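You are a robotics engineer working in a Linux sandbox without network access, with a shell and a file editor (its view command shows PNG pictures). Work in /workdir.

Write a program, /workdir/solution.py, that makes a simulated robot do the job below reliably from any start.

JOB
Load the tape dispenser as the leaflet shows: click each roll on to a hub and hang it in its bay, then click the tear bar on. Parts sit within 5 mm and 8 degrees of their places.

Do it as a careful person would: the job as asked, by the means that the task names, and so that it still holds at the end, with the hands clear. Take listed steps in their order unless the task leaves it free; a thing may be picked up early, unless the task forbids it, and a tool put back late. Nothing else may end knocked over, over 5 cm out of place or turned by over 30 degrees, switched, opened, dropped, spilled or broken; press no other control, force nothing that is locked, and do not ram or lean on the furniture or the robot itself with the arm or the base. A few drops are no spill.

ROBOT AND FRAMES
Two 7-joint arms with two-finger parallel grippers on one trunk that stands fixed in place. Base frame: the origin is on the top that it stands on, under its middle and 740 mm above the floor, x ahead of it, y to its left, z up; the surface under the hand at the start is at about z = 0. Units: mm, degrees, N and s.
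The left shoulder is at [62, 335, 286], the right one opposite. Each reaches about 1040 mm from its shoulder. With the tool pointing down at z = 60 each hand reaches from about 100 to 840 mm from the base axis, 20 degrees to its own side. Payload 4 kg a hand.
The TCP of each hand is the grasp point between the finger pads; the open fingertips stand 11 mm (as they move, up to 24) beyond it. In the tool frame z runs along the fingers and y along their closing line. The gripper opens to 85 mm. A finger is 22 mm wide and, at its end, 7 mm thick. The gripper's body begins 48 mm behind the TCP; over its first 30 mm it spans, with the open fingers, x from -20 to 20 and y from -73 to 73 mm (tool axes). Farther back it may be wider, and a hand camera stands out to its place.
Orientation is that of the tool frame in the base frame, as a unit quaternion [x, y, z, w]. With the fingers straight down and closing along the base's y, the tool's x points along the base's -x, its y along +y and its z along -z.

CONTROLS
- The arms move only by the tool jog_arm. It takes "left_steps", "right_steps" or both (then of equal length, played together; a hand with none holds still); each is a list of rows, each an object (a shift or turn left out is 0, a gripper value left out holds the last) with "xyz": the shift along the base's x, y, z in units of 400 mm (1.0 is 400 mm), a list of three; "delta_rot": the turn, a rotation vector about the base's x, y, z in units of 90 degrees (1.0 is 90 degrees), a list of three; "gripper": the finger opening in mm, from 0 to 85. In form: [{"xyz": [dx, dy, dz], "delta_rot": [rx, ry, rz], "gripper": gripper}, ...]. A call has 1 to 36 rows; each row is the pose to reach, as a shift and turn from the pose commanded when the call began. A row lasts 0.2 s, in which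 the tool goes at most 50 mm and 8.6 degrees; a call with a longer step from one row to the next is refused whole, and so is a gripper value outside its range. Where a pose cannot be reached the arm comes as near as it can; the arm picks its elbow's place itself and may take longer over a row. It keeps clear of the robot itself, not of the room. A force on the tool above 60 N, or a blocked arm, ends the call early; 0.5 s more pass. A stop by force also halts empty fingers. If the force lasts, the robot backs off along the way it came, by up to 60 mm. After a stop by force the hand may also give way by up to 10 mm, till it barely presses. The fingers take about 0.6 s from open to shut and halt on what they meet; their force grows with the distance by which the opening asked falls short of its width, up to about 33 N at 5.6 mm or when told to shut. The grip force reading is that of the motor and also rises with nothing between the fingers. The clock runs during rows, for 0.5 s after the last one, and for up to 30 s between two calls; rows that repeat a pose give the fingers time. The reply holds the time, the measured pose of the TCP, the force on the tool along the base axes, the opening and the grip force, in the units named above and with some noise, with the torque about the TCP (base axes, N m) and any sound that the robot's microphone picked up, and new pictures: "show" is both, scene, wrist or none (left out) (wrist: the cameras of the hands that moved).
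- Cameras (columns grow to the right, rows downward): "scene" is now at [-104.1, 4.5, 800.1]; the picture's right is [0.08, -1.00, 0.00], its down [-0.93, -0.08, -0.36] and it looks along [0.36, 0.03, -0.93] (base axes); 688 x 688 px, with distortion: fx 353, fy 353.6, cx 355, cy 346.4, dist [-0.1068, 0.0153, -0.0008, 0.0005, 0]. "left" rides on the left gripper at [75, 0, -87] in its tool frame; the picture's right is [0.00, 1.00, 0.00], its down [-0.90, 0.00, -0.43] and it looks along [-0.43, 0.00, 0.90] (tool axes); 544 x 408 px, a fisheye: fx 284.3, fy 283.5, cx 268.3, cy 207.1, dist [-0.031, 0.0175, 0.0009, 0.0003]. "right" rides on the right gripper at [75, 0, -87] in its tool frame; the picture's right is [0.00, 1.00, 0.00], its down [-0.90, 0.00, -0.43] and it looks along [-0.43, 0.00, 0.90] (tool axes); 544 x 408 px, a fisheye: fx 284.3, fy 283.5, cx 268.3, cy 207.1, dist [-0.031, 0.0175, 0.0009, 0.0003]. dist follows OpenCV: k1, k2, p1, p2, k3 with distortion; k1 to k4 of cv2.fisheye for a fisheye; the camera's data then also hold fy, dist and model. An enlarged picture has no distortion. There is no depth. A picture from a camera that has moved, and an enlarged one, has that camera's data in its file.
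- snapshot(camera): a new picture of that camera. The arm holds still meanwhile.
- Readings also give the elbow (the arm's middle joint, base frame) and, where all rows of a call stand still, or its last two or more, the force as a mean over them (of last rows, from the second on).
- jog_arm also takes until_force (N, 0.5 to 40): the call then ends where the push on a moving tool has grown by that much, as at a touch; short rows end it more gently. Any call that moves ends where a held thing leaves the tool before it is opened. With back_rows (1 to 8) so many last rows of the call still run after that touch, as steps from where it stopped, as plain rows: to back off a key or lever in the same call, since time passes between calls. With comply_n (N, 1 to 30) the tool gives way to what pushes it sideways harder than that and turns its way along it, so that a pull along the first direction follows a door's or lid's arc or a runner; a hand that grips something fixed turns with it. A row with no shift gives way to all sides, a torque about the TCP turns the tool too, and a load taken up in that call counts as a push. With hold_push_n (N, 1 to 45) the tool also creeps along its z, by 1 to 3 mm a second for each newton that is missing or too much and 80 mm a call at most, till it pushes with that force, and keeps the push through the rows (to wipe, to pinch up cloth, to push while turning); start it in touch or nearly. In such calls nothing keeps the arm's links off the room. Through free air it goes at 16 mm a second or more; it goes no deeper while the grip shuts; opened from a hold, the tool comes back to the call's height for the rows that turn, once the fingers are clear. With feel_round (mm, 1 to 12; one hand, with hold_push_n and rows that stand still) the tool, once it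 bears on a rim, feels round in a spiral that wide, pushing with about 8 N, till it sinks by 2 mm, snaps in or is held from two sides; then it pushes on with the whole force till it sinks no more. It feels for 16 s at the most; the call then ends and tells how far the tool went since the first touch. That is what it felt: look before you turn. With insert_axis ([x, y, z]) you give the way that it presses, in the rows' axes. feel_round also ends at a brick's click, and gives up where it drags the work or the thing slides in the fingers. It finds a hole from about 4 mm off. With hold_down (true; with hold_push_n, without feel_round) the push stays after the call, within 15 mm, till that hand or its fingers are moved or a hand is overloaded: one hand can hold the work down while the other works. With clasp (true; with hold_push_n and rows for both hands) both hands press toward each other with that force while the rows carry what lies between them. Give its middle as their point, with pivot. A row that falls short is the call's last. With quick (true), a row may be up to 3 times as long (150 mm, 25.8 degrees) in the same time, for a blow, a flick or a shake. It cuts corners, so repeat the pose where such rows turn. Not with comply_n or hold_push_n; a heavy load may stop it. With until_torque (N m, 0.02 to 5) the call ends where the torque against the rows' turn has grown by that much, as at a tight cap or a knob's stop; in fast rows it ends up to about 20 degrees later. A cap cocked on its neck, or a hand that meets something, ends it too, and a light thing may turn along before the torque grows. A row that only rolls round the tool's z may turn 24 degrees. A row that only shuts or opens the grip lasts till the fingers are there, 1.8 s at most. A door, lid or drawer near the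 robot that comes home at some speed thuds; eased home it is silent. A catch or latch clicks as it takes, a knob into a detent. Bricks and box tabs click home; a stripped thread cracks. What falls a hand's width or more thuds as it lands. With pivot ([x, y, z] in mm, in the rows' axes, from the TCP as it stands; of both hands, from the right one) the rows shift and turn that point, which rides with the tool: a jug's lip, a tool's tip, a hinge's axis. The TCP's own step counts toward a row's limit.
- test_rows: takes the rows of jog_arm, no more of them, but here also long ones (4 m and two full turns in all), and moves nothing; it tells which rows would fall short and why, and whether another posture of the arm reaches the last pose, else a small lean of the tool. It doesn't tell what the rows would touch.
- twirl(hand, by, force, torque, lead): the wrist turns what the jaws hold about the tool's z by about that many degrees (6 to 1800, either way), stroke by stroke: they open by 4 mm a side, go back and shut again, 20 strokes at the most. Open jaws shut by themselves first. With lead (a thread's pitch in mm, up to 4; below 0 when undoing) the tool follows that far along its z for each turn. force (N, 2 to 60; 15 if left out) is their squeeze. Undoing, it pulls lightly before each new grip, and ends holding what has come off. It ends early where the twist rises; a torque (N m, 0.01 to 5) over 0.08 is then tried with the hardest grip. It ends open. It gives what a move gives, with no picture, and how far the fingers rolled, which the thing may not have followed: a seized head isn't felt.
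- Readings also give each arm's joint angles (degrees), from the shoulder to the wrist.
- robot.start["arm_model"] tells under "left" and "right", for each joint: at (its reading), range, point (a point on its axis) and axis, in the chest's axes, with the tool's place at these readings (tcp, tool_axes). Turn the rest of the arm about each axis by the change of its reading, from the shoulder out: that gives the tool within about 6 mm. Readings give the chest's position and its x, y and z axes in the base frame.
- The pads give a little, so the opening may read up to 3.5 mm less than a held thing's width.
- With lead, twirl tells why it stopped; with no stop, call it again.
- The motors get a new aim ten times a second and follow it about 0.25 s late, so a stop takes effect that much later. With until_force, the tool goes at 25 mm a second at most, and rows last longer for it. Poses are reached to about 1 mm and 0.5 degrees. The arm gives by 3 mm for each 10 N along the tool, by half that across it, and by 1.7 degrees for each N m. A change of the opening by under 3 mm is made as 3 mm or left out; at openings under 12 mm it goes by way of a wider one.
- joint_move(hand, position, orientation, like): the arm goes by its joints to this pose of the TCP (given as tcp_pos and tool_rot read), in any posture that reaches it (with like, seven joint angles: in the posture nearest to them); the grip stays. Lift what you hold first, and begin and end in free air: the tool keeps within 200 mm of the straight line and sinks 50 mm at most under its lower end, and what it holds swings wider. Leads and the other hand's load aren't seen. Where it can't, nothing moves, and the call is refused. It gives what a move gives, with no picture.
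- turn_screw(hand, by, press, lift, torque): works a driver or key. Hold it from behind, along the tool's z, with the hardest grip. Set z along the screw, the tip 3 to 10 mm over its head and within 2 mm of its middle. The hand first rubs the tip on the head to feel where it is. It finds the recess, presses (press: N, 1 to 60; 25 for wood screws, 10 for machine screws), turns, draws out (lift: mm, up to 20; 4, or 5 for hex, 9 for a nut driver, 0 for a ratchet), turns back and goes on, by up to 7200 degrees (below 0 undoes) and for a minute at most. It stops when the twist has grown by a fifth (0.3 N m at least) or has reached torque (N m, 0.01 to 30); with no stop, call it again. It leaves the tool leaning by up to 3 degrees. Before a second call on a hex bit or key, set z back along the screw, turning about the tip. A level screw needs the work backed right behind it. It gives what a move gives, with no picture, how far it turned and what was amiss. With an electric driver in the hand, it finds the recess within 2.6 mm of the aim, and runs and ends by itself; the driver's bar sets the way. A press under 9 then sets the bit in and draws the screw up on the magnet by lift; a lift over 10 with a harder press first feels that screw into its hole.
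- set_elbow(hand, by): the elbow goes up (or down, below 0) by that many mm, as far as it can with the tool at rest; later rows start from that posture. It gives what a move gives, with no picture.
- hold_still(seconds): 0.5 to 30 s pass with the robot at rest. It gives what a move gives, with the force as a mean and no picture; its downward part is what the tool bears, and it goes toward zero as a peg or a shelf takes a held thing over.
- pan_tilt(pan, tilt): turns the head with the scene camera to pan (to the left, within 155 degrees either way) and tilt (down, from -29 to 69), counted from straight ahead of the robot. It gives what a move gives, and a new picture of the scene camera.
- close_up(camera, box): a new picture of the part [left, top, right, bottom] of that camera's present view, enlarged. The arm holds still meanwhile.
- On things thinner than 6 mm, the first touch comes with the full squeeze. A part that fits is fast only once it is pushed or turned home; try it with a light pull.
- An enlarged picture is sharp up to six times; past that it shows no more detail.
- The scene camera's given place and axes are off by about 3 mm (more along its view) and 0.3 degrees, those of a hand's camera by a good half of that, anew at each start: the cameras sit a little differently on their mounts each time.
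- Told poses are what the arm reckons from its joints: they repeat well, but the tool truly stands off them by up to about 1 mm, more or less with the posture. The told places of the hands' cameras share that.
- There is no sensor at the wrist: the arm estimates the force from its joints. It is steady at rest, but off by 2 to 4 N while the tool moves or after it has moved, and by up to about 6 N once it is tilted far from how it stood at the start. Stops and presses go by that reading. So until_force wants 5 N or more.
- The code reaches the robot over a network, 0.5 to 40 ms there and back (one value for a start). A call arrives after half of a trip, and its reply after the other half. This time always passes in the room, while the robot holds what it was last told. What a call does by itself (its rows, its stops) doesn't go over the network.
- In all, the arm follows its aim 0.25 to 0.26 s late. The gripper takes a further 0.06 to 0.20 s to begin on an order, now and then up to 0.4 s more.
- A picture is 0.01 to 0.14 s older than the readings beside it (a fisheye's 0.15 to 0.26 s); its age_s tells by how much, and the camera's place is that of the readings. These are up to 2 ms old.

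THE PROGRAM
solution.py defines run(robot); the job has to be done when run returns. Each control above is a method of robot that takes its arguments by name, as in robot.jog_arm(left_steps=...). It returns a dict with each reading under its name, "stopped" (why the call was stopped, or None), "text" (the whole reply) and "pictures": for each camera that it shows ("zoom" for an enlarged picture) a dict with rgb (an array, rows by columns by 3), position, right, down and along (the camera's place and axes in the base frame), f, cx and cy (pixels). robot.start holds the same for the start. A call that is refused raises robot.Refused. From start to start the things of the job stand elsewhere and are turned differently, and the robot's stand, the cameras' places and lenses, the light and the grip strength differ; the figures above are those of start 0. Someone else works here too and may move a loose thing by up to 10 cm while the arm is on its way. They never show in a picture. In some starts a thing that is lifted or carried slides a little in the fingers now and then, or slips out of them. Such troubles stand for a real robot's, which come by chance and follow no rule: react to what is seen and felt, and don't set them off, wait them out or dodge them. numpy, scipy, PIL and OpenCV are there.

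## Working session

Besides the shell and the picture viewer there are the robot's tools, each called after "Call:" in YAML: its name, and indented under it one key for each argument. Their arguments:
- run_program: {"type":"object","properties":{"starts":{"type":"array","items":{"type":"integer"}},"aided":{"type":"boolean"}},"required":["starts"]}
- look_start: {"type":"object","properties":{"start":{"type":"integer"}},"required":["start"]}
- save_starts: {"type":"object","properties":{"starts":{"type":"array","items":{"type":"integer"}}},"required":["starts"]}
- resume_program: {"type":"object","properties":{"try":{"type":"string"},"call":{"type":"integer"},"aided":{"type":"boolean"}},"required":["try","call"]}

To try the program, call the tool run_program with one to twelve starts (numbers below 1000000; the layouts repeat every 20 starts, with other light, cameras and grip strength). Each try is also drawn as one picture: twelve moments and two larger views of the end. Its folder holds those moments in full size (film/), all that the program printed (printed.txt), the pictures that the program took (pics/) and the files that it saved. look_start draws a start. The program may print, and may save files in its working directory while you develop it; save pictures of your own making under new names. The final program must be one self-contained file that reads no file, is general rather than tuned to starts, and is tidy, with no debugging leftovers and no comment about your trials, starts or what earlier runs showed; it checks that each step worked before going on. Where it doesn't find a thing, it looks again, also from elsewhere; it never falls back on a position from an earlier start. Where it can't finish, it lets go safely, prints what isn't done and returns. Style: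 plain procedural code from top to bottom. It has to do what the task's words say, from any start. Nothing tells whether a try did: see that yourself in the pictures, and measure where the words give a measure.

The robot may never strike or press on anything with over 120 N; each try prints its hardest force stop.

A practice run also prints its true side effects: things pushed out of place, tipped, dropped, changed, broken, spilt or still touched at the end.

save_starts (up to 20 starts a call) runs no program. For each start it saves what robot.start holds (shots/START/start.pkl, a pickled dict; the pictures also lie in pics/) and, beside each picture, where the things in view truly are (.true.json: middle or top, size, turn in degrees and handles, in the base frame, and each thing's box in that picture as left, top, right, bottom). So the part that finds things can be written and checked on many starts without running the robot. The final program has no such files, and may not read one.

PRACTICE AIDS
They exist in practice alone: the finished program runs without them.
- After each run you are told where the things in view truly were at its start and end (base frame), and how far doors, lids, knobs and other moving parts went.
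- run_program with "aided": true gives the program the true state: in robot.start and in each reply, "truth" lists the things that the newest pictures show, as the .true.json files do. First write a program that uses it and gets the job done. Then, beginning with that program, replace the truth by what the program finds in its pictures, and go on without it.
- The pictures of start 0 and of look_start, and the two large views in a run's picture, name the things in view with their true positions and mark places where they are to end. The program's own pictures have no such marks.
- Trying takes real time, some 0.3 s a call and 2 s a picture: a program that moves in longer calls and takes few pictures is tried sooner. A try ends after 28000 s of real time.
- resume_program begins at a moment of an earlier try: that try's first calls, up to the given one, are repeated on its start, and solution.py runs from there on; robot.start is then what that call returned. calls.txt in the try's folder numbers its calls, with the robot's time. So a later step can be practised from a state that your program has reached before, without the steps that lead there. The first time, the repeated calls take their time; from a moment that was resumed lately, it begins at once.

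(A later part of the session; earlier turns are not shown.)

```bash
cd /workdir && cat src/c_robot.py src/d_survey.py
```

```text
# ---------------------------------------------------------------- the robot's controls

class Setback(Exception):
    """A step did not work; the job goes on from a fresh look at the table."""


class NoWay(Setback):
    """No hand can be brought to any of the poses that would serve."""


def command(control, **arguments):
    """Runs a control that moves or waits, keeps its readings and sees that a held thing is still there."""
    reply = state["reading"] = getattr(state["robot"], control)(**arguments)
    trace(control, arguments)  #D
    state["snapped"] |= "snap" in reply["text"]
    held = state["held"]
    if held and opening_of(held["hand"]) < held["width"] - 6:
        state["held"] = None
        raise Setback(f"the {held['kind']} slipped out of the fingers")
    return reply


def tool_pose(hand):
    reading = state["reading"]
    return np.array(reading[hand + "_tcp_pos"], float), Rot.from_quat(reading[hand + "_tool_rot"])


def joint_angles(hand):
    return np.array(state["reading"][hand + "_joint angles"], float)


def opening_of(hand):
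    return state["reading"][hand + "_grip_width"]


def jog(hand, pose, pace=30.0, rest=0, **options):
    """Moves the tool straight to a pose, by at most pace mm a row, then keeps still for some rows."""
    place, turn = tool_pose(hand)
    shift, spin = pose[0] - place, (pose[1] * turn.inv()).as_rotvec(degrees=True)
    count = int(np.clip(max(np.linalg.norm(shift) / pace, np.linalg.norm(spin) / 6) + 1, 1, 36 - rest))
    shares = [(i + 1) / count for i in range(count)] + [1.0] * rest
    rows = [{"xyz": list(shift * s / 400), "delta_rot": list(spin * s / 90)} for s in shares]
    return command("jog_arm", **{hand + "_steps": rows}, **options)


def settle(hand, pose, within=0.5):
    """Brings the tool as near to a pose as the joints allow."""
    for _ in range(3):
        jog(hand, pose, rest=2)
        place, turn = tool_pose(hand)
        if np.linalg.norm((place - pose[0])[:2]) < within and np.degrees((turn * pose[1].inv()).magnitude()) < within:
            break
    if np.linalg.norm(place - pose[0]) > 3:
        raise Setback(f"the {hand} hand fell short of its aim")


def set_fingers(hand, opening):
    command("jog_arm", **{hand + "_steps": [{"gripper": float(opening)}]})


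def view(camera, picture):
    """A picture with its camera's calibrated place; one from a hand also gets what the hand itself hides."""
    if camera == "scene":
        return dict(picture, name=camera, position=picture["position"] + state["scene shift"])
    axes = Rot.from_matrix(np.array([picture["right"], picture["down"], picture["along"]]).T)
    tool = tool_pose(camera)[0], axes * CAMERA_TURN.inv()
    own = [block(*ranges) for ranges in gripper_boxes(opening_of(camera))[:13]]
    return dict(picture, name=camera, position=carry(tool, state["camera place"][camera]), tool=tool, own=[(own, tool)])


def snapshot(camera):
    return keep(view(camera, state["robot"].snapshot(camera=camera)["pictures"][camera]))  #D
    return view(camera, state["robot"].snapshot(camera=camera)["pictures"][camera])


def close_up(camera, place, half):
    """An enlarged picture of what lies within half mm of a place."""
    cam = state["robot"].start["pictures"][camera]
    if camera == "scene":
        cam = view(camera, cam)
    else:
        tool = tool_pose(camera)
        right, down, along = (tool[1] * CAMERA_TURN).as_matrix().T
        cam = dict(cam, position=carry(tool, state["camera place"][camera]), right=right, down=down, along=along)
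    size = np.array(cam["rgb"].shape[1::-1]) - 1.0
    reach = np.clip(cam["f"] * np.arctan2(half, np.linalg.norm(place - cam["position"])), size[0] / 14, size[1] / 2)
    middle = np.clip(project(cam, place), reach, size - reach)
    reply = state["robot"].close_up(camera=camera, box=[*map(float, middle - reach), *map(float, middle + reach)])
    return keep(view(camera, reply["pictures"]["zoom"]))  #D
    return view(camera, reply["pictures"]["zoom"])


def calibrate_camera(hand):
    """Finds where a hand's camera truly sits, from how it sees the open finger pads."""
    if opening_of(hand) < 84:
        set_fingers(hand, 85)
        command("hold_still", seconds=0.5)
    cam = dict(close_up(hand, carry(tool_pose(hand), [0, 0, -8]), 62), own=[])
    tool = cam["tool"]
    pose, _ = best_shift(cam, "pads", tool, 6, across=tool[0] - cam["position"])
    pose, share = fit_pose(cam, "pads", pose, (3, 3, 3, 0.1, 0.1, 0.1))
    note("calibrate", hand, carry(inverse(pose), cam["position"]), share)  #D
    if share > 0.6:
        state["camera place"][hand] = carry(inverse(pose), cam["position"])
        state["calibrated"].add(hand)


# ---------------------------------------------------------------- arm postures and free space

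CELL, MAP_LOW, MAP_SIZE = 2.0, np.array([-200.0, -800.0]), (550, 900)
MARGINS = (0, 2, 4, 6, 8, 12, 16, 22, 30, 44, 56, 70)


def arm_points(hand, angles):
    """For rows of joint angles: a point on each joint's axis, these axes, the TCP and the tool's axes."""
    model, reading = state["robot"].start["arm_model"][hand], state["reading"]
    turn = np.tile(np.array(reading["chest axes"], float).T, (len(angles), 1, 1))
    shift = np.tile(np.array(reading["chest position"], float), (len(angles), 1))
    points, axes = [], []
    for i, (point, axis) in enumerate(zip(np.array(model["point"]), np.array(model["axis"]))):
        points.append(turn @ point + shift)
        axes.append(turn @ axis)
        turn = turn @ Rot.from_rotvec(np.outer(angles[:, i] - model["at"][i], unit(axis)), degrees=True).as_matrix()
        shift = points[-1] - turn @ point
    return np.stack(points, 1), np.stack(axes, 1), turn @ model["tcp"] + shift, turn @ np.array(model["tool_axes"]).T


def solve_angles(hand, places, turns, angles, rounds):
    """Joint angles near the given ones that reach the poses, and which of them do."""
    angles = np.array(angles, float)
    for _ in range(rounds):
        points, axes, tcp, tool = arm_points(hand, angles)
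        spin = Rot.from_matrix(turns @ tool.transpose(0, 2, 1)).as_rotvec()
        miss = np.c_[(places - tcp) / 300, spin]
        slopes = np.concatenate([np.cross(axes, tcp[:, None] - points) / 300, axes], 2)
        step = slopes @ np.linalg.solve(slopes.transpose(0, 2, 1) @ slopes + 0.002 * np.eye(6), miss[..., None])
        step = np.degrees(step[..., 0])
        angles += step / np.maximum(1, abs(step).max(1, keepdims=True) / 20)
    return (angles + 180) % 360 - 180, np.linalg.norm(miss, axis=1) < 0.005


def first_guess(hand, places, turns, outward):
    """Rough joint angles for tool poses, with the elbow swung outward by some degrees."""
    side = 1 if hand == "left" else -1
    wrist = places - 309 * turns[:, :, 2] - arm_points(hand, np.zeros((1, 7)))[0][0, 1]
    inward = -side * np.degrees(np.arctan2(wrist[:, 1], wrist[:, 0]))
    angles = np.tile([-outward, 30 + 0.3 * abs(outward), -1.1 * outward, 100, 0.5 * outward, 55, 0], (len(places), 1))
    angles[:, 0] += inward
    _, axes, _, tool = arm_points(hand, angles)
    spin = Rot.from_matrix(turns @ tool.transpose(0, 2, 1)).as_quat()
    angles[:, 6] = np.degrees(2 * np.arctan2((spin[:, :3] * axes[:, 6]).sum(1), spin[:, 3]))
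    return angles


def paint(heights, corners, top):
    """Raises the height map to top over the outline of some corners."""
    cells = cv2.convexHull(np.round((corners[:, :2] - MAP_LOW) / CELL)[:, ::-1].astype(np.int32))
    heights[cv2.fillConvexPoly(np.zeros(MAP_SIZE, np.uint8), cells, 1).astype(bool) & (heights < top)] = top


def map_obstacles(leave_out=()):
    """Maps how high everything stands, grown by each of the margins."""
    heights = state["clutter"].copy()
    paint(heights, block((-70, 60), (-32, 32), (0, 1))[0], 100)
    paint(heights, ring(50, 0, 16)[:, :3], 60)
    paint(heights, block((-150, 22), (-24, 24), (0, 1))[0], 900)
    for hand in HANDS:
        shoulder = arm_points(hand, np.zeros((1, 7)))[0][0, 0]
        paint(heights, ring(52, 0, 16, 0, shoulder)[:, :3], 340)
    for thing in state["things"]:
        if not any(thing is other for other in leave_out):
            for corners, _ in SHAPES[thing["kind"]]["solids"]:
                corners = carry(thing["pose"], corners)
                paint(heights, corners, corners[:, 2].max())
    state["grown"] = []
    for step in range(int(MARGINS[-1] / CELL) + 1):
        if step * CELL in MARGINS:
            state["grown"].append(heights)
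        heights = cv2.dilate(heights, cv2.getStructuringElement((cv2.MORPH_CROSS, cv2.MORPH_RECT)[step % 2], (3, 3)))


def clearance(points):
    """How far points are from the mapped obstacles, up to the largest margin."""
    i, j = np.moveaxis(np.clip(np.round((points[..., :2] - MAP_LOW) / CELL), 0, np.array(MAP_SIZE) - 1).astype(int), -1, 0)
    gaps = np.full(points.shape[:-1], float(MARGINS[-1]))
    for margin, heights in zip(MARGINS, state["grown"]):
        gaps = np.minimum(gaps, np.maximum(margin, points[..., 2] - heights[i, j]))
    return gaps


def fill(boxes, spacing):
    """Points all through some boxes."""
    grids = [np.meshgrid(*[np.linspace(a, b, int(abs(b - a) / spacing) + 2) for a, b in ranges]) for ranges in boxes]
    return np.vstack([np.stack(grid, -1).reshape(-1, 3) for grid in grids])


def placed(points, places, turns):
    """Tool-frame points at each of many tool poses."""
    return places[:, None] + points @ turns.transpose(0, 2, 1)


def arm_line(hand, angles):
    """Points along the middle of an arm, from the shoulder to the fingers."""
    points, _, tcp, _ = arm_points(hand, angles)
    t = np.linspace(0, 1, 8)[:, None]
    bends = [points[:, 1], points[:, 3], points[:, 5], tcp]
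    return np.concatenate([a[:, None] + t * (b - a)[:, None] for a, b in zip(bends, bends[1:])], 1)


def other_hand(hand):
    return HANDS[1 - HANDS.index(hand)]


def posture_cost(hand, angles, other_angles):
    """How awkward postures are; infinite where the arm would meet something or a joint's end."""
    limits = np.array(state["robot"].start["arm_model"][hand]["range"])
    spare = np.minimum(angles - limits[:, 0], limits[:, 1] - angles)
    line_points = arm_line(hand, angles)
    other = arm_line(other_hand(hand), np.array([other_angles], float))[0]
    between = np.linalg.norm(line_points[:, :, None] - other, axis=3).min((1, 2))
    around = clearance(line_points[:, 7:21]).min(1)
    elbow = line_points[:, 7]
    cost = (np.maximum(0, 22 - spare) ** 2).sum(1) / 40 + np.maximum(0, 35 - angles[:, 3]) / 4
    cost += np.maximum(0, abs(elbow[:, 1]) - 500) / 12 + np.maximum(0, 430 - elbow[:, 2]) / 20
    cost += np.maximum(0, 230 - between) / 10 + (70 - around) / 4 + np.maximum(0, -angles[:, 1]) / 10
    return np.where((spare.min(1) > 3) & (between > 130) & (around > 50) & (elbow[:, 2] > 300), cost, np.inf)


def way_is_clear(hand, start, end):
    """Whether the arm and its load stay clear of everything on the way between two postures."""
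    angles = start + np.linspace(0, 1, 25)[1:, None] * (end - start)
    _, _, tcp, tool = arm_points(hand, angles)
    body, held = fill(gripper_boxes(opening_of(hand)), 25), state["held"]
    if held and held["hand"] == hand:
        body = np.vstack([body, carry(held["in hand"], corners_of(held["kind"]))])
    gaps = clearance(placed(body, tcp, tool)).min(1)
    needed = np.minimum(22, np.minimum(gaps[0] + 2 * np.arange(24), gaps[-1] + 2 * np.arange(24)[::-1]))
    lines = arm_line(hand, angles)
    other = arm_line(other_hand(hand), joint_angles(other_hand(hand))[None])[0]
    between = np.linalg.norm(lines[:, :, None] - other, axis=3).min((1, 2))
    wide = abs(lines[:, 7:, 1]).max(1)
    return bool((gaps >= np.maximum(needed, 8)).all() and clearance(lines[:, 7:21]).min() > 50 and between.min() > 125
                and wide.max() < max(560, wide[0], wide[-1]) + 25 and lines[:, :, 0].max() < max(600, tcp[[0, -1], 0].max()))


def travel(hand, pose, angles):
    """Takes the tool through free air to a pose, in the given posture. Gives whether it got there."""
    start, end = joint_angles(hand), np.array(angles, float)
    ways = [[end]]
    ends = arm_points(hand, np.array([start, end]))[2]
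    for lift in (60, 130, 220):
        halfway = np.array([(2 * start + end) / 3, (start + 2 * end) / 3])
        _, _, tcp, tool = arm_points(hand, halfway)
        tcp[:, 2] = ends[:, 2].max() + lift
        over, reached = solve_angles(hand, tcp, tool, halfway, 15)
        if reached.all():
            ways.append([*over, end])
    folded = [np.r_[a[0] + a[2], REST_ANGLES[hand][1:6], a[6]] for a in (start, end)]
    for stop in folded:
        stop[0] = np.clip((stop[0] + 180) % 360 - 180, -30, 30)
    ways += [[folded[0], end], [folded[1], end], [*folded, end]]
    for way in ways:
        if all(way_is_clear(hand, a, b) for a, b in zip([start] + way, way)):
            break
    else:
        note("no clear way", hand, start, end)  #D
        return False
    stops = []
    for a, b in zip([start] + way, way):
        count = int(abs(b - a)[:6].max() / 70) + 1
        stops += [a + (b - a) * (i + 1) / count for i in range(count)]
    _, _, places, turns = arm_points(hand, np.array(stops))
    poses = [(place, Rot.from_matrix(turn)) for place, turn in zip(places[:-1], turns)] + [pose]
    for (place, turn), stop in zip(poses, stops):
        try:
            reply = command("joint_move", hand=hand, position=list(place), orientation=list(turn.as_quat()), like=list(stop))
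        except state["robot"].Refused as refusal:
            note("refused", refusal, stop)  #D
            return False
        if reply["stopped"]:
            raise Setback(f"the {hand} hand was stopped on its way: {reply['stopped']}")
    return bool(np.linalg.norm(tool_pose(hand)[0] - pose[0]) < 10)


def park(hand):
    """Folds an arm up, out of the other's way and of the scene camera's view."""
    rest = np.array(REST_ANGLES[hand], float)
    _, _, places, turns = arm_points(hand, rest[None])
    for lift in (0, 80, 120):
        if np.linalg.norm(tool_pose(hand)[0] - places[0]) < 20:
            return
        if lift:
            jog(hand, raised(tool_pose(hand), lift))
        map_obstacles()
        travel(hand, (places[0], Rot.from_matrix(turns[0])), rest)


def tightness(poses, openings):
    """What it costs to bring a hand to tool poses for lack of room; infinite where it doesn't fit."""
    places, turns = np.array([p[0] for p in poses]), np.array([p[1].as_matrix() for p in poses])
    fingers = np.vstack([fill(gripper_boxes(opening)[:4], 7) for opening in openings])
    gaps = np.sort(clearance(placed(fingers, places, turns)), 1)[:, [0, 10, 40]]
    body_gap = clearance(placed(fill(gripper_boxes(max(openings))[4:], 14), places, turns)).min(1)
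    return np.where((gaps[:, 0] > 1.0) & (body_gap > 5), (12 / (gaps + 1)).sum(1) + 150 / (body_gap + 1), np.inf)


def slant_cost(poses):
    """What a slanted tool costs; infinite where it leans too far or its fingers don't close on the level."""
< truncated lines 309-348 >
...    if any(hand == h and abs(angles - a).max() < 15 for h, a in tried):
            continue
        tried.append((hand, angles))
        park(other_hand(hand))
        map_obstacles()
        if travel(hand, raised(poses[index], rise), angles):
            drop = list((poses[index][0] - tool_pose(hand)[0]) / 400)
            reply = state["robot"].test_rows(**{hand + "_steps": [{"xyz": drop}]})
            if not any("fall short" in key for key in reply):
                return hand, index
            note("short", reply["text"])  #D
        if len(tried) > 12:
            break
    raise NoWay("no hand can get there")


# ---------------------------------------------------------------- finding the things

CELLS = np.stack(np.meshgrid(*[low + CELL * np.arange(size) for low, size in zip(MAP_LOW, MAP_SIZE)], indexing="ij"), -1)

# Redness, blueness and brightness, as logarithms of their ratio to the table's, and how much they vary.
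TINTS = {"table": ((0, 0, -0.15), (0.045, 0.04, 0.45)), "hub": ((0.14, 0.055, 0.3), (0.05, 0.05, 0.28)),
         "pink": ((0.43, 0.13, 0), (0.1, 0.07, 0.45)), "yellow": ((0.23, -0.5, -0.1), (0.08, 0.15, 0.45)),
         "green": ((-0.23, -0.19, -0.2), (0.09, 0.08, 0.45)), "blue": ((-0.05, 0.45, -0.55), (0.1, 0.15, 0.45)),
         "black": ((0.13, 0.04, -0.95), (0.06, 0.07, 0.35)), "bar": ((0.58, -0.33, -0.3), (0.12, 0.09, 0.4)),
         "holder": ((0.38, -0.28, -0.15), (0.08, 0.08, 0.3)), "dispenser": ((0.36, -0.12, -1.1), (0.11, 0.15, 0.45))}
OUTLINES = {"holder": (160, 28), "dispenser": (114, 50), "bar": (108, 7)}


def things_of(kind):
    return [thing for thing in state["things"] if thing["kind"] == kind]


def forget(thing):
    state["things"] = [other for other in state["things"] if other is not thing]


def kind_of(part):
    """A roll counts as another kind of thing once it is clicked on to a hub."""
    return part + " loaded" if part in ROLLS and part in state["clicked"] else part


def tints_from_above(cam):
    """The picture's tints at the map's cells; where the picture doesn't reach, they are like nothing."""
    pixels = project(cam, np.dstack([CELLS, np.full(MAP_SIZE, 14.0)]))
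    logs = np.log(sample(smooth(cam), pixels) + 8.0)
    tints = np.dstack([logs[..., 0] - logs[..., 1], logs[..., 2] - logs[..., 1], logs.mean(2)])
    tints[~in_picture(cam, pixels)] = 9
    middle = tints[(abs(CELLS[..., 0] - 270) < 220) & (abs(CELLS[..., 1] - 100) < 500)]
    greenish = middle[(middle[:, 0] + 0.3 * middle[:, 1] < -0.02) & (middle[:, 2] > 3.8)]
    return tints - np.median(greenish, 0) if len(greenish) > 300 else tints + 9


def likeness(tints, kind):
    mean, spread = np.array(TINTS[kind.split()[0]], np.float32)
    return np.exp(-((((tints - mean) / spread) ** 2).sum(2) / 4) ** 2)


def stencil(half, yaw=None, hollow=(0, 0)):
    """An averaging filter: a disc or a turned rectangle, with or without a hollow middle."""
    count = int(np.hypot(*half) / CELL) + 1
    x, y = np.meshgrid(*[np.arange(-count, count + 1) * CELL] * 2, indexing="ij")
    if yaw is None:
        inside = (np.hypot(x, y) <= half[0]) & (np.hypot(x, y) >= hollow[0])
    else:
        c, s = np.cos(np.radians(yaw)), np.sin(np.radians(yaw))
        along, across = abs(c * x + s * y), abs(c * y - s * x)
        inside = (along <= half[0]) & (across <= half[1]) & ((along >= hollow[0]) | (across >= hollow[1]))
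    return (inside / inside.sum()).astype(np.float32)


def peaks(scores, least, apart, most):
    """The cells of the highest scores that lie some way apart."""
    scores, found = scores.copy(), []
    while len(found) < most and scores.max() > least:
        cell = np.unravel_index(scores.argmax(), scores.shape)
        found.append(cell)
        cv2.circle(scores, (int(cell[1]), int(cell[0])), int(apart / CELL), 0, -1)
    return found


def long_candidates(kind, alike, ground):
    """Poses at which a long thing's colour fills its outline, with table round it."""
    half, yaws = np.array(OUTLINES[kind]), np.arange(0, 180, 4)
    scores = []
    for yaw in yaws:
        around = stencil(half + 22, yaw, half + 8)
        inside = cv2.filter2D(alike, -1, stencil(half, yaw)) - cv2.filter2D(alike, -1, around)
        scores.append(inside * np.minimum(1, 2 * cv2.filter2D(ground, -1, around)))
    scores = np.array(scores)
    height = BAR_HALF[2] if kind == "bar" else 0
    return [(np.r_[CELLS[cell], height], about(UP, yaws[scores[:, cell[0], cell[1]].argmax()]))
            for cell in peaks(scores.max(0), 0.2, 60, 3)]


def round_candidates(cam, kind, alike, ground):
    """Upright poses at which a hub's or a roll's colour forms a spot with table round it, and no part is known."""
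    radius = 15 if kind == "hub" else 23
    around = stencil((radius + 26, 0), hollow=(radius + 14, 0))
    scores = cv2.filter2D(alike, -1, stencil((radius, 0))) - cv2.filter2D(alike, -1, around)
    scores *= np.minimum(1, 2 * cv2.filter2D(ground, -1, around))
    cells = peaks(scores, 0.25, 2 * radius, 9) if kind == "hub" else peaks(scores, 0.15, 2 * radius, 3)
    known = [on_level(cam, thing["pose"][0], 14.0)[:2] for thing in state["things"] if thing["kind"] not in OUTLINES]
    return [(on_level(cam, np.r_[CELLS[cell], 14.0], rest_height(kind, LEVEL)), LEVEL) for cell in cells
            if all(np.linalg.norm(CELLS[cell] - place) > 24 for place in known)]


def on_level(cam, points, height):
    """Where the lines of sight through some points cross a height."""
    rays = points - cam["position"]
    return cam["position"] + rays * (height - cam["position"][2]) / np.minimum(rays[..., 2:], -1)


def disc(width):
    return cv2.getStructuringElement(cv2.MORPH_ELLIPSE, (int(width / CELL) | 1,) * 2)


def broad(mask, width):
    """The parts of a mask that are at least so wide."""
    return cv2.morphologyEx(mask.astype(np.uint8), cv2.MORPH_OPEN, disc(width)) > 0


def covered_by(cam, things):
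    """The cells that some things cover in a picture, with the rim of their shadows."""
    cover = np.zeros(MAP_SIZE, np.float32)
    for thing in things:
        paint(cover, on_level(cam, carry(thing["pose"], corners_of(thing["kind"])), 14.0), 1)
    return cv2.dilate(cover, disc(20)) > 0


def hiding(cam, thing=None):
    """What may hide a thing from a camera: the other things and what is held."""
    pairs = [(SHAPES[other["kind"]]["solids"], other["pose"]) for other in state["things"] if other is not thing]
    held = state["held"]
    if held and held["hand"] == cam["name"]:
        pairs.append((SHAPES[held["kind"]]["solids"], chain(cam["tool"], held["in hand"])))
    return pairs


def slacks_of(kind):
    """How far a guessed pose may be off, in the thing's own axes; a second one holds it to the table's height."""
    if kind in ("holder", "dispenser"):
        return [(4, 4, 1.5, 0.2, 0.2, 2), (4, 4, 0.01, 0.01, 0.01, 2)]
    return [(4, 4, 1.5, 0.1, 1, 2) if kind == "bar" else (3, 3, 3, 8, 8, 0.01)]


def best_fit(cam, kind, guesses, reach, others):
    """Fits a thing from the likeliest of some guessed poses. Gives the best pose and its share of matched edges."""
    shifted = sorted((best_shift(cam, kind, guess, reach, others) for guess in guesses), key=lambda row: -row[1])
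    fits = []
    for guess, _ in shifted[:3]:
        for slack in slacks_of(kind):
            pose, _ = fit_pose(cam, kind, guess, slack, others, guess[1], (2.5, 2.5, 1.8, 1.2, 0.8))
            fits.append(fit_pose(cam, kind, pose, slacks_of(kind)[0], others, pose[1], (0.8, 0.5, 0.5)))
    return max(fits, key=lambda fit: fit[1])


def rest_height(kind, turn):
    return -turn.apply(corners_of(kind))[:, 2].min()


def fit_round(cam, kind, guesses, reach, others):
    """Fits a hub or a roll as guessed, or else in another way in which it may rest there, if that is clearly better."""
    pose, share = best_fit(cam, kind, guesses, reach, others)
    tilts = (0, 32, 100, 60, 142) if kind == "hub" else (0, 22, 90, 55, 158, 125) if "loaded" in kind else (0, 90, 25, 55)
    for tilt in tilts:
        if share < (0.62 if cam["name"] == "scene" else 0.75):
            turns = [about(about(UP, yaw).apply(ACROSS), tilt) for yaw in range(0, 360 if tilt else 1, 20)]
            resting = [(on_level(cam, guesses[0][0], rest_height(kind, turn)), turn) for turn in turns]
            fit = best_fit(cam, kind, resting, max(reach, 8), others)
            pose, share = fit if fit[1] > share + 0.1 else (pose, share)
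    return pose, share


def hole_seats(kind):
    """The poses of a hub, or of a roll on a hub, in the holder's holes."""
    height = HOLDER_TOP + HUB_HALF + (0 if kind == "hub" else ROLL_SEAT if "loaded" in kind else ROLL_SEAT + 2)
    return [(carry(holder["pose"], [x, 0, height]), LEVEL) for holder in things_of("holder") for x in HOLES]


def final_seats(kind):
    """The poses that the bar or a loaded roll is to end in."""
    return [chain(dispenser["pose"], seat) for dispenser in things_of("dispenser") for seat in SEATS.get(kind, [])]


def sits_in(thing, seats, gap=4.5, angle=7.0):
    """Whether a thing has one of some poses, but for a turn about its axle."""
    place, turn = thing["pose"]
    ways = np.eye(3)[[0, 2] if thing["kind"] == "bar" else [2]]
    return any(np.linalg.norm(place - seat[0]) < gap and
               all(angle_between(turn.apply(way), seat[1].apply(way)) < angle for way in ways) for seat in seats)


def grounded(cam, kind, pose):
    """A pose seen from afar, slid along the line of sight on to whatever must carry it."""
    for seat in final_seats(kind) + (hole_seats(kind) if kind not in OUTLINES else []):
        if sits_in(dict(kind=kind, pose=(on_level(cam, pose[0], seat[0][2]), pose[1])), [seat], 6, 12):
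            return seat
    height = rest_height(kind, pose[1])
    for carrier, top in (("holder", HOLDER_TOP), ("dispenser", RAIL_TOP)):
        place = on_level(cam, pose[0], height + top)
        for thing in things_of(carrier):
            if (abs(carry(inverse(thing["pose"]), place)[:2]) < np.array(OUTLINES[carrier]) - 5).all():
                return place, pose[1]
    return on_level(cam, pose[0], height), pose[1]


def right_way_round(cam, pose):
    """The dispenser's cheeks look alike from both sides. Its dark base tells them apart, or its known heading."""
    poses = pose, chain(pose, (2 * SLOT_Y * ACROSS, about(UP, 180)))
    if state["placed"]:
        return min(poses, key=lambda pose: (pose[1] * state["heading"].inv()).magnitude())
    rail = line([-100, -48, 12], [100, -48, 12], 40)[:, :3]
    return min(poses, key=lambda pose: sample(smooth(cam), project(cam, carry(pose, rail))[None]).mean())


def confirm(cam, kind, candidate):
    """Looks closely at a candidate pose, and keeps the thing if its edges are there."""
    near = close_up(cam["name"], candidate[0], OUTLINES[kind][0] + 40 if kind in OUTLINES else 45)
    others = hiding(near)
    if kind in OUTLINES:
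        flips = {"dispenser": [LEVEL, about(UP, 180)], "bar": [LEVEL, about([1, 0, 0], 90)]}.get(kind, [LEVEL])
        guesses = [(candidate[0], about(UP, yaw) * candidate[1] * flip) for flip in flips for yaw in (-2, 0, 2)]
        pose, share = best_fit(near, kind, guesses, 24, others)
        if kind == "dispenser":
            pose, share = best_fit(near, kind, [right_way_round(near, pose)], 3, others)
    else:
        seats = [seat for seat in hole_seats(kind) if np.linalg.norm(on_level(near, seat[0], 14.0) - candidate[0]) < 20]
        pose, share = fit_round(near, kind, [candidate] + seats, 10, others)
    mark("confirm", near, kind, pose, share)  #D
    if share > 0.5:
        state["things"].append({"kind": kind, "pose": grounded(near, kind, pose), "seen by": cam["name"]})


def failures_at(place):
    """How often a part could not be taken at a place."""
    return sum(np.linalg.norm((place - other)[:2]) < 25 for other in state["failed at"])


def still_sought(kind):
    """How many things of a kind are neither found nor held."""
    total = len(ROLLS.keys() - state["clicked"]) if kind == "hub" else 1
    under_rolls = [roll for colour in ROLLS for roll in things_of(colour) if sits_in(roll, hole_seats(colour))]
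    held = bool(state["held"]) and state["held"]["kind"] == kind
    return total - len(things_of(kind)) - held - (len(under_rolls) if kind == "hub" else 0)


def all_kinds():
    return ["dispenser", "holder", "bar", *map(kind_of, ROLLS), "hub"]


def scan(cam):
    """Adds what a picture shows to the known things and to the bare parts of the table."""
    tints = tints_from_above(cam)
    table = likeness(tints, "table") > 0.3
    for kind in all_kinds():
        if still_sought(kind) <= 0:
            continue
        ground = table | covered_by(cam, things_of("holder") + things_of("dispenser"))
        alike = likeness(tints, kind)
        if kind in OUTLINES:
            candidates = long_candidates(kind, alike, ground.astype(np.float32))
        else:
            candidates = round_candidates(cam, kind, alike * ~broad(~ground, 80), ground.astype(np.float32))
        if kind in state["placed"]:
            candidates = [seat for seat in final_seats(kind)[:1] if in_picture(cam, project(cam, seat[0]))] + candidates
        for candidate in sorted(candidates, key=lambda pose: failures_at(pose[0])):
            if still_sought(kind) > 0:
                confirm(cam, kind, candidate)
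    state["bare"] |= broad(table, 8) | covered_by(cam, state["things"])
    map_clutter()


def map_clutter():
    """Guesses the height of all that is neither table nor a known thing: small things are low,
    large ones higher, and the large ones at the back are leaflets that lean away."""
    large = broad(~state["bare"], 100)
    slope = np.cumsum(large & (CELLS[..., 0] > 440), 0) * CELL * 1.75
    heights = np.maximum(broad(~state["bare"], 10) * 25.0, large * np.clip(slope + 10, 45, 275))
    heights[CELLS[..., 0] > 730] = 900
    state["clutter"] = heights.astype(np.float32)


def survey(needed):
    """Looks the whole table over afresh, and from more places for as long as a needed kind is missing."""
    for hand in HANDS:
        park(hand)
    command("hold_still", seconds=0.5)
    free = [hand for hand in HANDS if not state["held"] or state["held"]["hand"] != hand]
    for hand in free:
        if hand not in state["calibrated"]:
            calibrate_camera(hand)
    state["things"], state["bare"] = [], np.zeros(MAP_SIZE, bool)
    scan(snapshot("scene"))
    scan(snapshot("left"))
    for x, y, yaw in ((280, 450, 180), (280, 0, 180), (300, 250, 0), (300, -200, 0), (250, 600, 90), (250, -300, 270)):
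        if all(things_of(kind) or still_sought(kind) <= 0 for kind in needed):
            return
        poses = [(np.array([x, y, 220.0]), about(UP, yaw + more) * DOWN) for more in (0, -30, 30)]
        try:
            hand, _ = come_above(poses, {hand: 0 for hand in free}, (85,), 30)
        except Setback:
            continue
        command("hold_still", seconds=0.5)
        scan(snapshot(hand))
```

```bash
cd /workdir && cat src/e_steps.py; cat src/z_debug.py; cat sm.py
```

```text
# ---------------------------------------------------------------- measuring, taking and setting down

HOVER = 60.0


def riders(carrier):
    """The parts that sit in the holder or in the dispenser."""
    seats = {"holder": hole_seats, "dispenser": final_seats}.get(carrier["kind"], lambda kind: [])
    return [thing for thing in state["things"] if sits_in(thing, seats(thing["kind"]))]


def align_scene(error):
    """Corrects the scene camera, and all that it alone has seen, by one more of its errors that a hand has found."""
    state["scene errors"].append(state["scene shift"] + error * [1, 1, 0])
    change = np.median(state["scene errors"], 0) - state["scene shift"]
    state["scene shift"] = state["scene shift"] + change
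    for thing in state["things"]:
        if thing["seen by"] == "scene":
            thing["pose"] = thing["pose"][0] + change, thing["pose"][1]


def locate(cam, thing, reach):
    """Measures a thing that lies within reach of where it is thought to be. Gives whether it is there."""
    kind, old, others = thing["kind"], thing["pose"], hiding(cam, thing)
    guess = (old[0] * [1, 1, 0], swing(axle(old), UP) * old[1]) if kind in ("holder", "dispenser") else old
    pose, share = (best_fit if kind in OUTLINES else fit_round)(cam, kind, [guess], reach, others)
    mark("locate", cam, kind, pose, share)  #D
    if share < 0.52:
        return False
    if kind not in OUTLINES:
        way = axle(pose) * (-1 if kind in ROLLS and axle(pose) @ axle(old) < 0 else 1)
        pose = pose[0], swing(axle(old), way) * old[1]
    pose = on_level(cam, pose[0], max(pose[0][2], rest_height(kind, pose[1]) - 0.4)), pose[1]
    seated = [(rider, chain(inverse(old), rider["pose"])) for rider in riders(thing)]
    if thing["seen by"] == "scene" and np.linalg.norm(pose[0] - old[0]) < 13:
        align_scene(pose[0] - old[0])
    for part, seat in seated + [(thing, (np.zeros(3), LEVEL))]:
        part.update({"pose": chain(pose, seat), "seen by": cam["name"]})
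    return True


def measure(hand, thing, half, reach, at=None):
    """Measures a thing in a hand's close-up of it, or of some place on it."""
    cam = close_up(hand, thing["pose"][0] if at is None else at, half)
    if not locate(cam, thing, reach):
        raise Setback(f"the {thing['kind']} is not where it was")


def size_of(kind):
    """The half width of a picture that shows a part whole."""
    return {"hub": 32, "bar": 120}.get(kind, 38)


def check_hold():
    """Measures how the held thing sits in the fingers."""
    held = state["held"]
    kind, hand = held["kind"], held["hand"]
    cam = close_up(hand, chain(tool_pose(hand), held["in hand"])[0], size_of(kind))
    tool, fits = cam["tool"], []
    for slide, tip in [(0, 0)] + [(slide, tip) for slide in (0, 5) for tip in (0, -10, 10, -22, 22)]:
        place, turn = held["in hand"]
        pose = chain(tool, (place + UP * slide, about(ACROSS, tip) * turn))
        pose, _ = best_shift(cam, kind, pose, 6 if fits else 3, across=tool[0] - cam["position"])
        for _ in range(2):
            pose, share = fit_pose(cam, kind, pose, (2, 1, 2, 1.5, 5, 1.5), axes=tool[1])
        fits.append((pose, share))
        if share > 0.78:
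            break
    pose, share = max(fits, key=lambda fit: fit[1])
    mark("held", cam, kind, pose, share)  #D
    note("   in hand", held["in hand"][0], "->", chain(inverse(tool), pose)[0], (chain(inverse(tool), pose)[1] * held["in hand"][1].inv()).as_rotvec(degrees=True))  #D
    if share < 0.5:
        raise Setback(f"the {kind} doesn't sit in the fingers as it should")
    held["in hand"] = chain(inverse(tool), pose)


def grasp_pose(yaw, pitch, width, low):
    """A tool pose in a part's frame, with the pads' lowest corner at the height low."""
    if abs(pitch) > 90:
        return chain((np.zeros(3), about(ACROSS, 180)), grasp_pose(yaw, pitch - np.sign(pitch) * 180, width, low))
    heading = about(UP, yaw)
    turn = heading * about(ACROSS, pitch) * DOWN
    side, slant = (1 if pitch > 0 else -1), np.radians(abs(pitch))
    corner = heading.apply([side * (11 * np.cos(slant) - 6 * np.sin(slant)), 0, low])
    return corner - turn.apply([-side * 11, 0, fingertip(width)]), turn


def grip_of(kind):
    """How a part is gripped: its width, the pads' lowest height on it, and the tool's headings and pitches."""
    if kind == "bar":
        return 2 * BAR_HALF[1], -3.0, (0, 180), (0, -15, 15, -30, 30, -45, 45)
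    if kind == "hub":
        return 29.2, -6.5, YAWS, (0, -15, 15, -30, 30, -45, 45, -55, 55, -75, 75, -90, 90)
    if kind in ROLLS:
        return 2 * ROLLS[kind], -6.0, YAWS, (0, -15, 15, -30, 30, -45, 45, -55, 55)
    return 2 * ROLLS[kind.split()[0]], -6.5, YAWS, (-40, -45, -50, -60, 60, -75, 75, -90, 90, -105, 105, -120, 120)


def hub_in_holder():
    return next((hub for hub in things_of("hub") if sits_in(hub, hole_seats("hub"))), None)


def destination(kind):
    """Where a part goes next: the thing that takes it, the poses that it may have there, and their costs."""
    if kind == "bar":
        return things_of("dispenser")[0], final_seats(kind), [0, 0]
    if "loaded" in kind:
        seats = [chain(final_seats(kind)[0], (np.zeros(3), about(UP, spin))) for spin in range(0, 360, 5)]
        return things_of("dispenser")[0], seats, [0] * len(seats)
    if kind in ROLLS:
        hub = hub_in_holder()
        return hub, [(hub["pose"][0] + UP * (ROLL_SEAT + 2), about(UP, yaw)) for yaw in YAWS], [0] * len(YAWS)
    seats, costs = [], []
    for place, _ in hole_seats("hub"):
        room = min(np.linalg.norm(carry(thing["pose"], corners_of(thing["kind"]))[:, :2] - place[:2], axis=1).min()
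                   for thing in state["things"] if thing["kind"] != "holder")
        seats += [(place, about(UP, yaw)) for yaw in YAWS]
        costs += [abs(place[1] - 50) / 25 + max(0, 70 - room) / 3 if room > 32 else np.inf] * len(YAWS)
    return things_of("holder")[0], seats, costs


def part_of(target):
    """The things that the fingers are meant to come close to at a target."""
    return [] if target["kind"] == "holder" else [target, *riders(target)]


def onward_costs(kind, grasps, width):
    """For each hand, what it costs to bring a part to its destination in each of some grasps."""
    target, seats, costs = destination(kind)
    map_obstacles(part_of(target))
    onward = {hand: np.full(len(grasps), np.inf) for hand in HANDS}
    for i, grasp in enumerate(grasps):
        poses = [chain(seat, grasp) for seat in seats]
        for cost, hand, _, _ in rank_poses(poses, {hand: costs for hand in HANDS}, (width, width + 12), HOVER, 48):
            onward[hand][i] = min(onward[hand][i], cost)
    return onward


def inspect(thing):
    """Measures a thing from straight above."""
    poses = [(np.r_[thing["pose"][0][:2], 110.0], about(UP, yaw) * DOWN) for yaw in YAWS]
    hand, _ = come_above(poses, {hand: 0 for hand in HANDS}, (85,), 10)
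    command("hold_still", seconds=0.5)
    measure(hand, thing, size_of(thing["kind"]) + 18, 14)


def take(thing):
    """Takes a part in the grasp that serves best here and at its destination, and lifts it.
    Where no grasp serves at both, it is taken only to be laid down better."""
    kind = thing["kind"]
    width, low, yaws, pitches = grip_of(kind)
    openings = (width, width + 14)
    grasps = [grasp_pose(yaw, pitch, width, low) for pitch in pitches for yaw in yaws]
    onward = onward_costs(kind, grasps[::len(yaws)], width)
    note("onward", {h: onward[h].round(1).tolist() for h in HANDS})  #D
    costs = {hand: np.repeat(np.minimum(onward[hand], 80 + np.abs(pitches) / 5), len(yaws)) for hand in HANDS}
    state["failed at"].append(thing["pose"][0])
    for _ in range(4):
        planned = thing["pose"]
        try:
            hand, index = come_above([chain(planned, grasp) for grasp in grasps], costs, openings, HOVER, [thing])
        except NoWay:
            inspect(thing)
            continue
        set_fingers(hand, openings[1])
        measure(hand, thing, size_of(kind) + 18, 14)
        for holder in things_of("holder"):
            if (abs(carry(inverse(holder["pose"]), thing["pose"][0])[:2]) < (200, 70)).all() and thing["pose"][0][2] < 24:
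                locate(close_up(hand, thing["pose"][0], 110), holder, 12)
        map_obstacles([thing])
        pose = chain(thing["pose"], grasps[index])
        if angle_between(axle(planned), axle(thing["pose"])) < 8 and np.isfinite(tightness([pose], openings)[0]):
            break
    else:
        raise Setback(f"there is no room to take the {kind}")
    settle(hand, raised(pose, 26), within=1.0)
    measure(hand, thing, size_of(kind), 2)
    pose = chain(thing["pose"], grasps[index])
    if jog(hand, pose, pace=4, until_force=8)["stopped"] and jog(hand, pose, pace=2, until_force=8)["stopped"]:
        raise Setback(f"the fingers met something at the {kind}")
    settle(hand, pose, within=0.7)
    set_fingers(hand, 0)
    if not width - 5 < opening_of(hand) < width + 2:
        set_fingers(hand, openings[1])
        raise Setback(f"the fingers missed the {kind}")
    forget(thing)
    state["failed at"].pop()
    state["snapped"] = False
    state["held"] = {"kind": kind, "hand": hand, "width": width, "in hand": chain(inverse(tool_pose(hand)), thing["pose"]),
                     "tries": 2 if costs[hand][index] < 80 else 0}
    jog(hand, raised(tool_pose(hand), 12), pace=4)
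    jog(hand, raised(tool_pose(hand), HOVER - 12), rest=2)
    check_hold()


def lower(hand, pose, start):
    """Lowers the tool from start mm above a pose till it bears. Gives how far above the pose that was."""
    settle(hand, raised(pose, start))
    for _ in range(3):
        before = tool_pose(hand)[0][2]
        if not jog(hand, raised(pose, -5), pace=1.2, until_force=6)["stopped"]:
            return -5.0
        height = tool_pose(hand)[0][2]
        if height - pose[0][2] < 1.5 or before - height < 1:
            break
    note("   bears at", tool_pose(hand)[0] - pose[0])  #D
    return height - pose[0][2]


def let_go():
    """Opens the fingers a little and draws them up. Gives the part as it was left."""
    held, state["held"] = state["held"], None
    hand = held["hand"]
    thing = {"kind": held["kind"], "pose": chain(tool_pose(hand), held["in hand"]), "seen by": hand}
    state["things"].append(thing)
    set_fingers(hand, held["width"] + (7 if held["kind"] == "bar" else 11))
    jog(hand, raised(tool_pose(hand), HOVER - 10), pace=10, rest=2)
    return thing


def put():
    """Brings the held part to its destination, lowers it into its seat and lets go."""
    held = state["held"]
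    kind, hand, width = held["kind"], held["hand"], held["width"]
    held["tries"] -= 1
    target, seats, costs = destination(kind)
    entry = {"hub": 11, "bar": 13}.get(kind, 22 if kind in ROLLS else 37)
    rise = max(HOVER, entry + 45)

    def tool_goal(seat):
        return chain(seat, inverse(held["in hand"]))

    _, index = come_above([tool_goal(seat) for seat in seats], {hand: costs}, (width, width + 12), rise, part_of(target))
    for _ in range(3):
        seat = destination(kind)[1][index]
        place, turn = raised(tool_goal(seat), rise)
        back = turn.apply([0, 0, 0] if kind == "bar" else [-1, 0, 0]) * [1, 1, 0]
        jog(hand, (place + back * max(0, 20 + 1.3 * np.degrees(np.arcsin(turn.apply([1, 0, 0])[2]))), turn), rest=3)
        measure(hand, target, {"hub": 42, "holder": 90}.get(target["kind"], 140 if kind == "bar" else 100), 14, seat[0])
        if kind in ROLLS and hub_in_holder() is not target:
            measure(hand, the("holder"), 110, 14, target["pose"][0])
            measure(hand, target, 42, 14)
            if hub_in_holder() is not target:
                return
        seat = destination(kind)[1][index]
        jog(hand, raised(tool_goal(seat), entry + 12), rest=2)
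        check_hold()
        if -3 < lower(hand, tool_goal(seat), entry) < 2.5:
            break
        jog(hand, raised(tool_goal(seat), entry + 12), pace=5)
    else:
        raise Setback(f"the {kind} won't go into its seat")
    thing = let_go()
    measure(hand, thing, size_of(kind) + 8, 4)
    note("   off seat", thing["pose"][0] - seat[0], angle_between(axle(thing["pose"]), axle(seat)))  #D
    if kind in ROLLS and sits_in(thing, [seat]):
        forget(target)
    elif in_place(kind):
        state["placed"].add(kind)
        state["heading"] = target["pose"][1]


def lay_down():
    """Lays the held part on a free spot of the table, as upright as the grasp allows."""
    held = state["held"]
    kind, hand, openings = held["kind"], held["hand"], (held["width"], held["width"] + 12)
    map_obstacles()
    room = cv2.distanceTransform((state["grown"][0] == 0).astype(np.uint8), cv2.DIST_L2, 3) * CELL
    remote = np.linalg.norm((CELLS - [320, 100 if hand == "left" else 0]) * [1.5, 1], axis=2) / 8
    outline = carry(held["in hand"], SHAPES[kind]["edges"][::5, :3])
    fingers = np.vstack([fill(gripper_boxes(opening)[:4], 50) for opening in openings])
    poses, costs = [], []
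    for cell in peaks(100 + np.minimum(room, 70) - remote, 0, 70, 8):
        for turn in [about(UP, yaw) * about(ACROSS, lean) * DOWN for yaw in range(0, 360, 30) for lean in range(-50, 51, 10)]:
            points = turn.apply(outline)
            height = max(-points[:, 2].min(), 2.5 - turn.apply(fingers)[:, 2].min())
            place = np.r_[CELLS[cell] - turn.apply(held["in hand"][0])[:2], height]
            gap = sample(room, ((place + points)[None, :, 1::-1] - MAP_LOW[::-1]) / CELL).min()
            tilt = angle_between(axle((place, turn * held["in hand"][1])), UP)
            poses.append((place, turn))
            costs.append((tilt if kind == "hub" else min(tilt, 180 - tilt)) / 2 + remote[cell] / 4 + 300 / gap if gap > 8 else np.inf)
    _, index = come_above(poses, {hand: np.array(costs)}, openings, HOVER)
    lower(hand, poses[index], 10)
    let_go()
    raise Setback(f"the {kind} had to be laid down")


def press(thing, seats):
    """Presses the bar or a roll home with the fingertips, if it lies ready in one of some seats."""
    kind = thing["kind"]
    if kind == "bar":
        opening, top, yaws, near = 0, BAR_HALF[2], (0, 180), part_of(the("dispenser"))
    else:
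        opening, top, yaws, near = 35, ROLL_HALF, YAWS, [thing]

    def tool_goal(yaw):
        heading = thing["pose"][1].as_euler("ZYX", degrees=True)[0]
        return thing["pose"][0] + UP * (top + fingertip(opening)), about(UP, heading + yaw) * DOWN

    costs = {hand: 2 * (tool_pose(hand)[0][2] > 300) for hand in HANDS}
    hand, index = come_above([tool_goal(yaw) for yaw in yaws], costs, (opening,), 45, near)
    set_fingers(hand, opening)
    measure(hand, thing, size_of(kind), 8)
    if not sits_in(thing, seats(kind)):
        measure(hand, the("dispenser" if kind == "bar" else "holder"), 130, 14, thing["pose"][0])
        measure(hand, thing, size_of(kind), 8)
        if not sits_in(thing, seats(kind)):
            return
    pose = tool_goal(yaws[index])
    if -4 < lower(hand, pose, 6) < 4:
        for force in (18, 26, 35, 45):
            if not state["snapped"]:
                command("jog_arm", **{hand + "_steps": [{"xyz": [0, 0, 0]}] * 6}, hold_push_n=force)
    jog(hand, raised(tool_pose(hand), 25), pace=8)
    jog(hand, raised(pose, 45), rest=2)
    if not state["snapped"]:
        raise Setback(f"the {kind} didn't click")
    state["snapped"] = False
    state["clicked"].add(kind)
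    thing["kind"] = kind_of(kind)
    measure(hand, thing, size_of(kind), 5)


# ---------------------------------------------------------------- the job

def in_place(kind):
    return any(sits_in(thing, final_seats(kind)) for thing in things_of(kind))


def undone():
    """The parts that are not yet clicked and in their place, in the leaflet's order."""
    return [part for part in [*ROLLS, "bar"] if part not in state["clicked"] or not in_place(kind_of(part))]


def needed_kinds():
    """The kinds of thing that are already placed or that the next steps need."""
    part = next((colour for colour in ROLLS if colour + " loaded" not in state["placed"]), "bar")
    return ["dispenser", *state["placed"], kind_of(part)] + (["holder", "hub"] if kind_of(part) in ROLLS else [])


def the(kind):
    if not things_of(kind):
        raise Setback(f"the {kind} is not to be seen")
    return things_of(kind)[0]


def next_hub():
    """The hub that is most in the way at the holder, of those that have given the least trouble."""
    def rank(hub):
        place = carry(inverse(the("holder")["pose"]), hub["pose"][0])
        return failures_at(hub["pose"][0]), np.linalg.norm(np.maximum(abs(place[:2]) - OUTLINES["holder"], 0))

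    return min([the("hub")] + things_of("hub"), key=rank)


def next_step(part):
    """Does the next step for a roll or for the bar."""
    held, kind = state["held"], kind_of(part)
    the("holder" if kind in ROLLS else "dispenser")
    if held and held["tries"] > 0 and (hub_in_holder() or held["kind"] not in ROLLS):
        put()
    elif held:
        lay_down()
    elif kind == "bar" and in_place(kind):
        press(the(kind), final_seats)
    elif kind in ROLLS and sits_in(the(kind), hole_seats(kind)):
        press(the(kind), hole_seats)
    elif kind in ROLLS and not hub_in_holder():
        take(next_hub())
    else:
        take(the(kind))


def back_off():
    """Draws both hands up, clear of the things on the table."""
    for hand in HANDS:
        height = tool_pose(hand)[0][2]
        if height < 100:
            jog(hand, raised(tool_pose(hand), 115 - height), pace=10)


def give_up():
    """Lets go of what is held, clears the hands away and tells what isn't done."""
    for step in (back_off, lambda: state["held"] and lay_down(), lambda: state["held"] and set_down_here(),
                 lambda: [park(hand) for hand in HANDS]):
        try:
            step()
        except (Setback, state["robot"].Refused) as setback:
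            print(f"While clearing away: {setback}.")
    print("Not done:", ", ".join(undone()))


def set_down_here():
    """Lowers the held part straight on to whatever is under it and lets go."""
    hand = state["held"]["hand"]
    jog(hand, raised(tool_pose(hand), 10 - tool_pose(hand)[0][2]), pace=10, until_force=6)
    let_go()


def run(robot):
    state.update({"robot": robot, "reading": robot.start, "things": [], "bare": np.zeros(MAP_SIZE, bool),
                  "held": None, "snapped": False, "clicked": set(), "placed": set(), "failed at": [],
                  "camera place": {hand: CAMERA_PLACE for hand in HANDS}, "calibrated": set(),
                  "scene shift": np.zeros(3), "scene errors": []})
    map_clutter()
    effort = [0] * (len(ROLLS) + 2)
    while max(effort) < 45:
        try:
            back_off()
            survey(needed_kinds())
            note("SURVEY", state["scene shift"], *[f"\n   {t['kind']} {pose_text(t['pose'])}" for t in state["things"]])  #D
            if not undone():
                print("The dispenser is loaded.")
                return
            while undone() and max(effort) < 45:
                effort[len(state["placed"])] += 1
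                note("STEP", undone()[0], "held", state["held"] and state["held"]["kind"])  #D
                next_step(undone()[0])
        except (Setback, robot.Refused) as setback:
            effort[len(state["placed"])] += 4
            print(f"Looking again, as {setback}.")
            note("SETBACK", state["reading"]["time_s"], setback)  #D
    give_up()
import pickle
np.set_printoptions(precision=2, suppress=True, linewidth=200)
def note(*a):
    with open('log.txt', 'a') as f:
        print(*[round(x, 2) if isinstance(x, float) else x for x in a], file=f)
def trace(control, arguments):
    r = state['reading']
    hs = [h for h in HANDS if h + '_steps' in arguments or arguments.get('hand') == h] or list(HANDS)
    extra = [l for l in r['text'].split('\n') if not l.startswith(('left_', 'right_', 'chest', 'head', 'time_s')) and 'joints allow' not in l]
    for h in hs:
        e = (tool_pose(h)[1] * Rot.from_quat([0, 1, 0, 0]).inv()).as_euler('ZYX', degrees=True)
        note('   ', r['time_s'], control[:5], h[0], r[h + '_tcp_pos'], np.round(e, 1).tolist(), 'F', r[h + '_contact_force'], 'g', r[h + '_grip_width'],
             *(['j', [round(a) for a in r[h + '_joint angles']], 'like', [round(a) for a in arguments['like']]] if 'like' in arguments else []),
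             {k: v for k, v in arguments.items() if k in ('until_force', 'hold_push_n')} or '', r['stopped'] or '', ' | '.join(extra))
def keep(cam):
    state['kept'] = state.get('kept', 0) + 1
    cam['id'] = state['kept']
    with open(f"c{state['kept']:03d}.pkl", 'wb') as f:
        pickle.dump({k: (cv2.imencode('.png', v)[1] if k == 'rgb' else v) for k, v in cam.items() if k not in ('smooth',)}, f)
    return cam
def pose_text(pose):
    a = axle(pose)
    return f"{np.round(pose[0], 1)} tilt {angle_between(a, UP):.1f} toward {np.degrees(np.arctan2(a[1], a[0])):.0f} yaw {pose[1].as_euler('ZYX', degrees=True)[0]:.1f}"
def mark(tag, cam, kind, pose, share, others=()):
    note('SEE', cam.get('id'), tag, kind, pose_text(pose), 'share', float(share))
    with open('marks.pkl', 'ab') as f:
        pickle.dump((cam.get('id'), tag, kind, pose, share, [(len(s), p) for s, p in others]), f)
import sys,glob,re
for d in sorted(glob.glob(f'/workdir/runs/{sys.argv[1]}*')):
    L=open(d+'/log.txt').read().split('\n')
    off=[l for l in L if 'off seat' in l];sl=[]
    for l in L:
        if 'in hand' in l:
            v=[list(map(float,x.split())) for x in re.findall(r'\[([^\]]*)\]',l)]
            dd=max(abs(a-b) for a,b in zip(v[0],v[1]));rr=max(map(abs,v[2]))
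            if dd>2 or rr>4: sl.append(f'{dd:.0f}mm/{rr:.0f}d')
    lo={}
    for l in L:
        if l.startswith('SEE'):
            w=l.split();k=w[2][0]+':'+('loaded' if 'loaded' in l else w[3] if w[3] in('hub','bar','holder','dispenser') else 'roll');s=float(w[-1])
            if .45<s<.62: lo.setdefault(k,[]).append(s)
    fs=[re.search(r"'hold_push_n': (\d+)",l).group(1) for l in L if 'hold_push_n' in l and 'snap' in l]
    print(d.split('/')[-1],'slides',sl,'low',lo,'snap',','.join(fs),'noway',sum('no clear way' in l for l in L),'ranked0',sum(l.startswith('ranked 0') for l in L),'steps',sum(l.startswith('STEP') for l in L))
```

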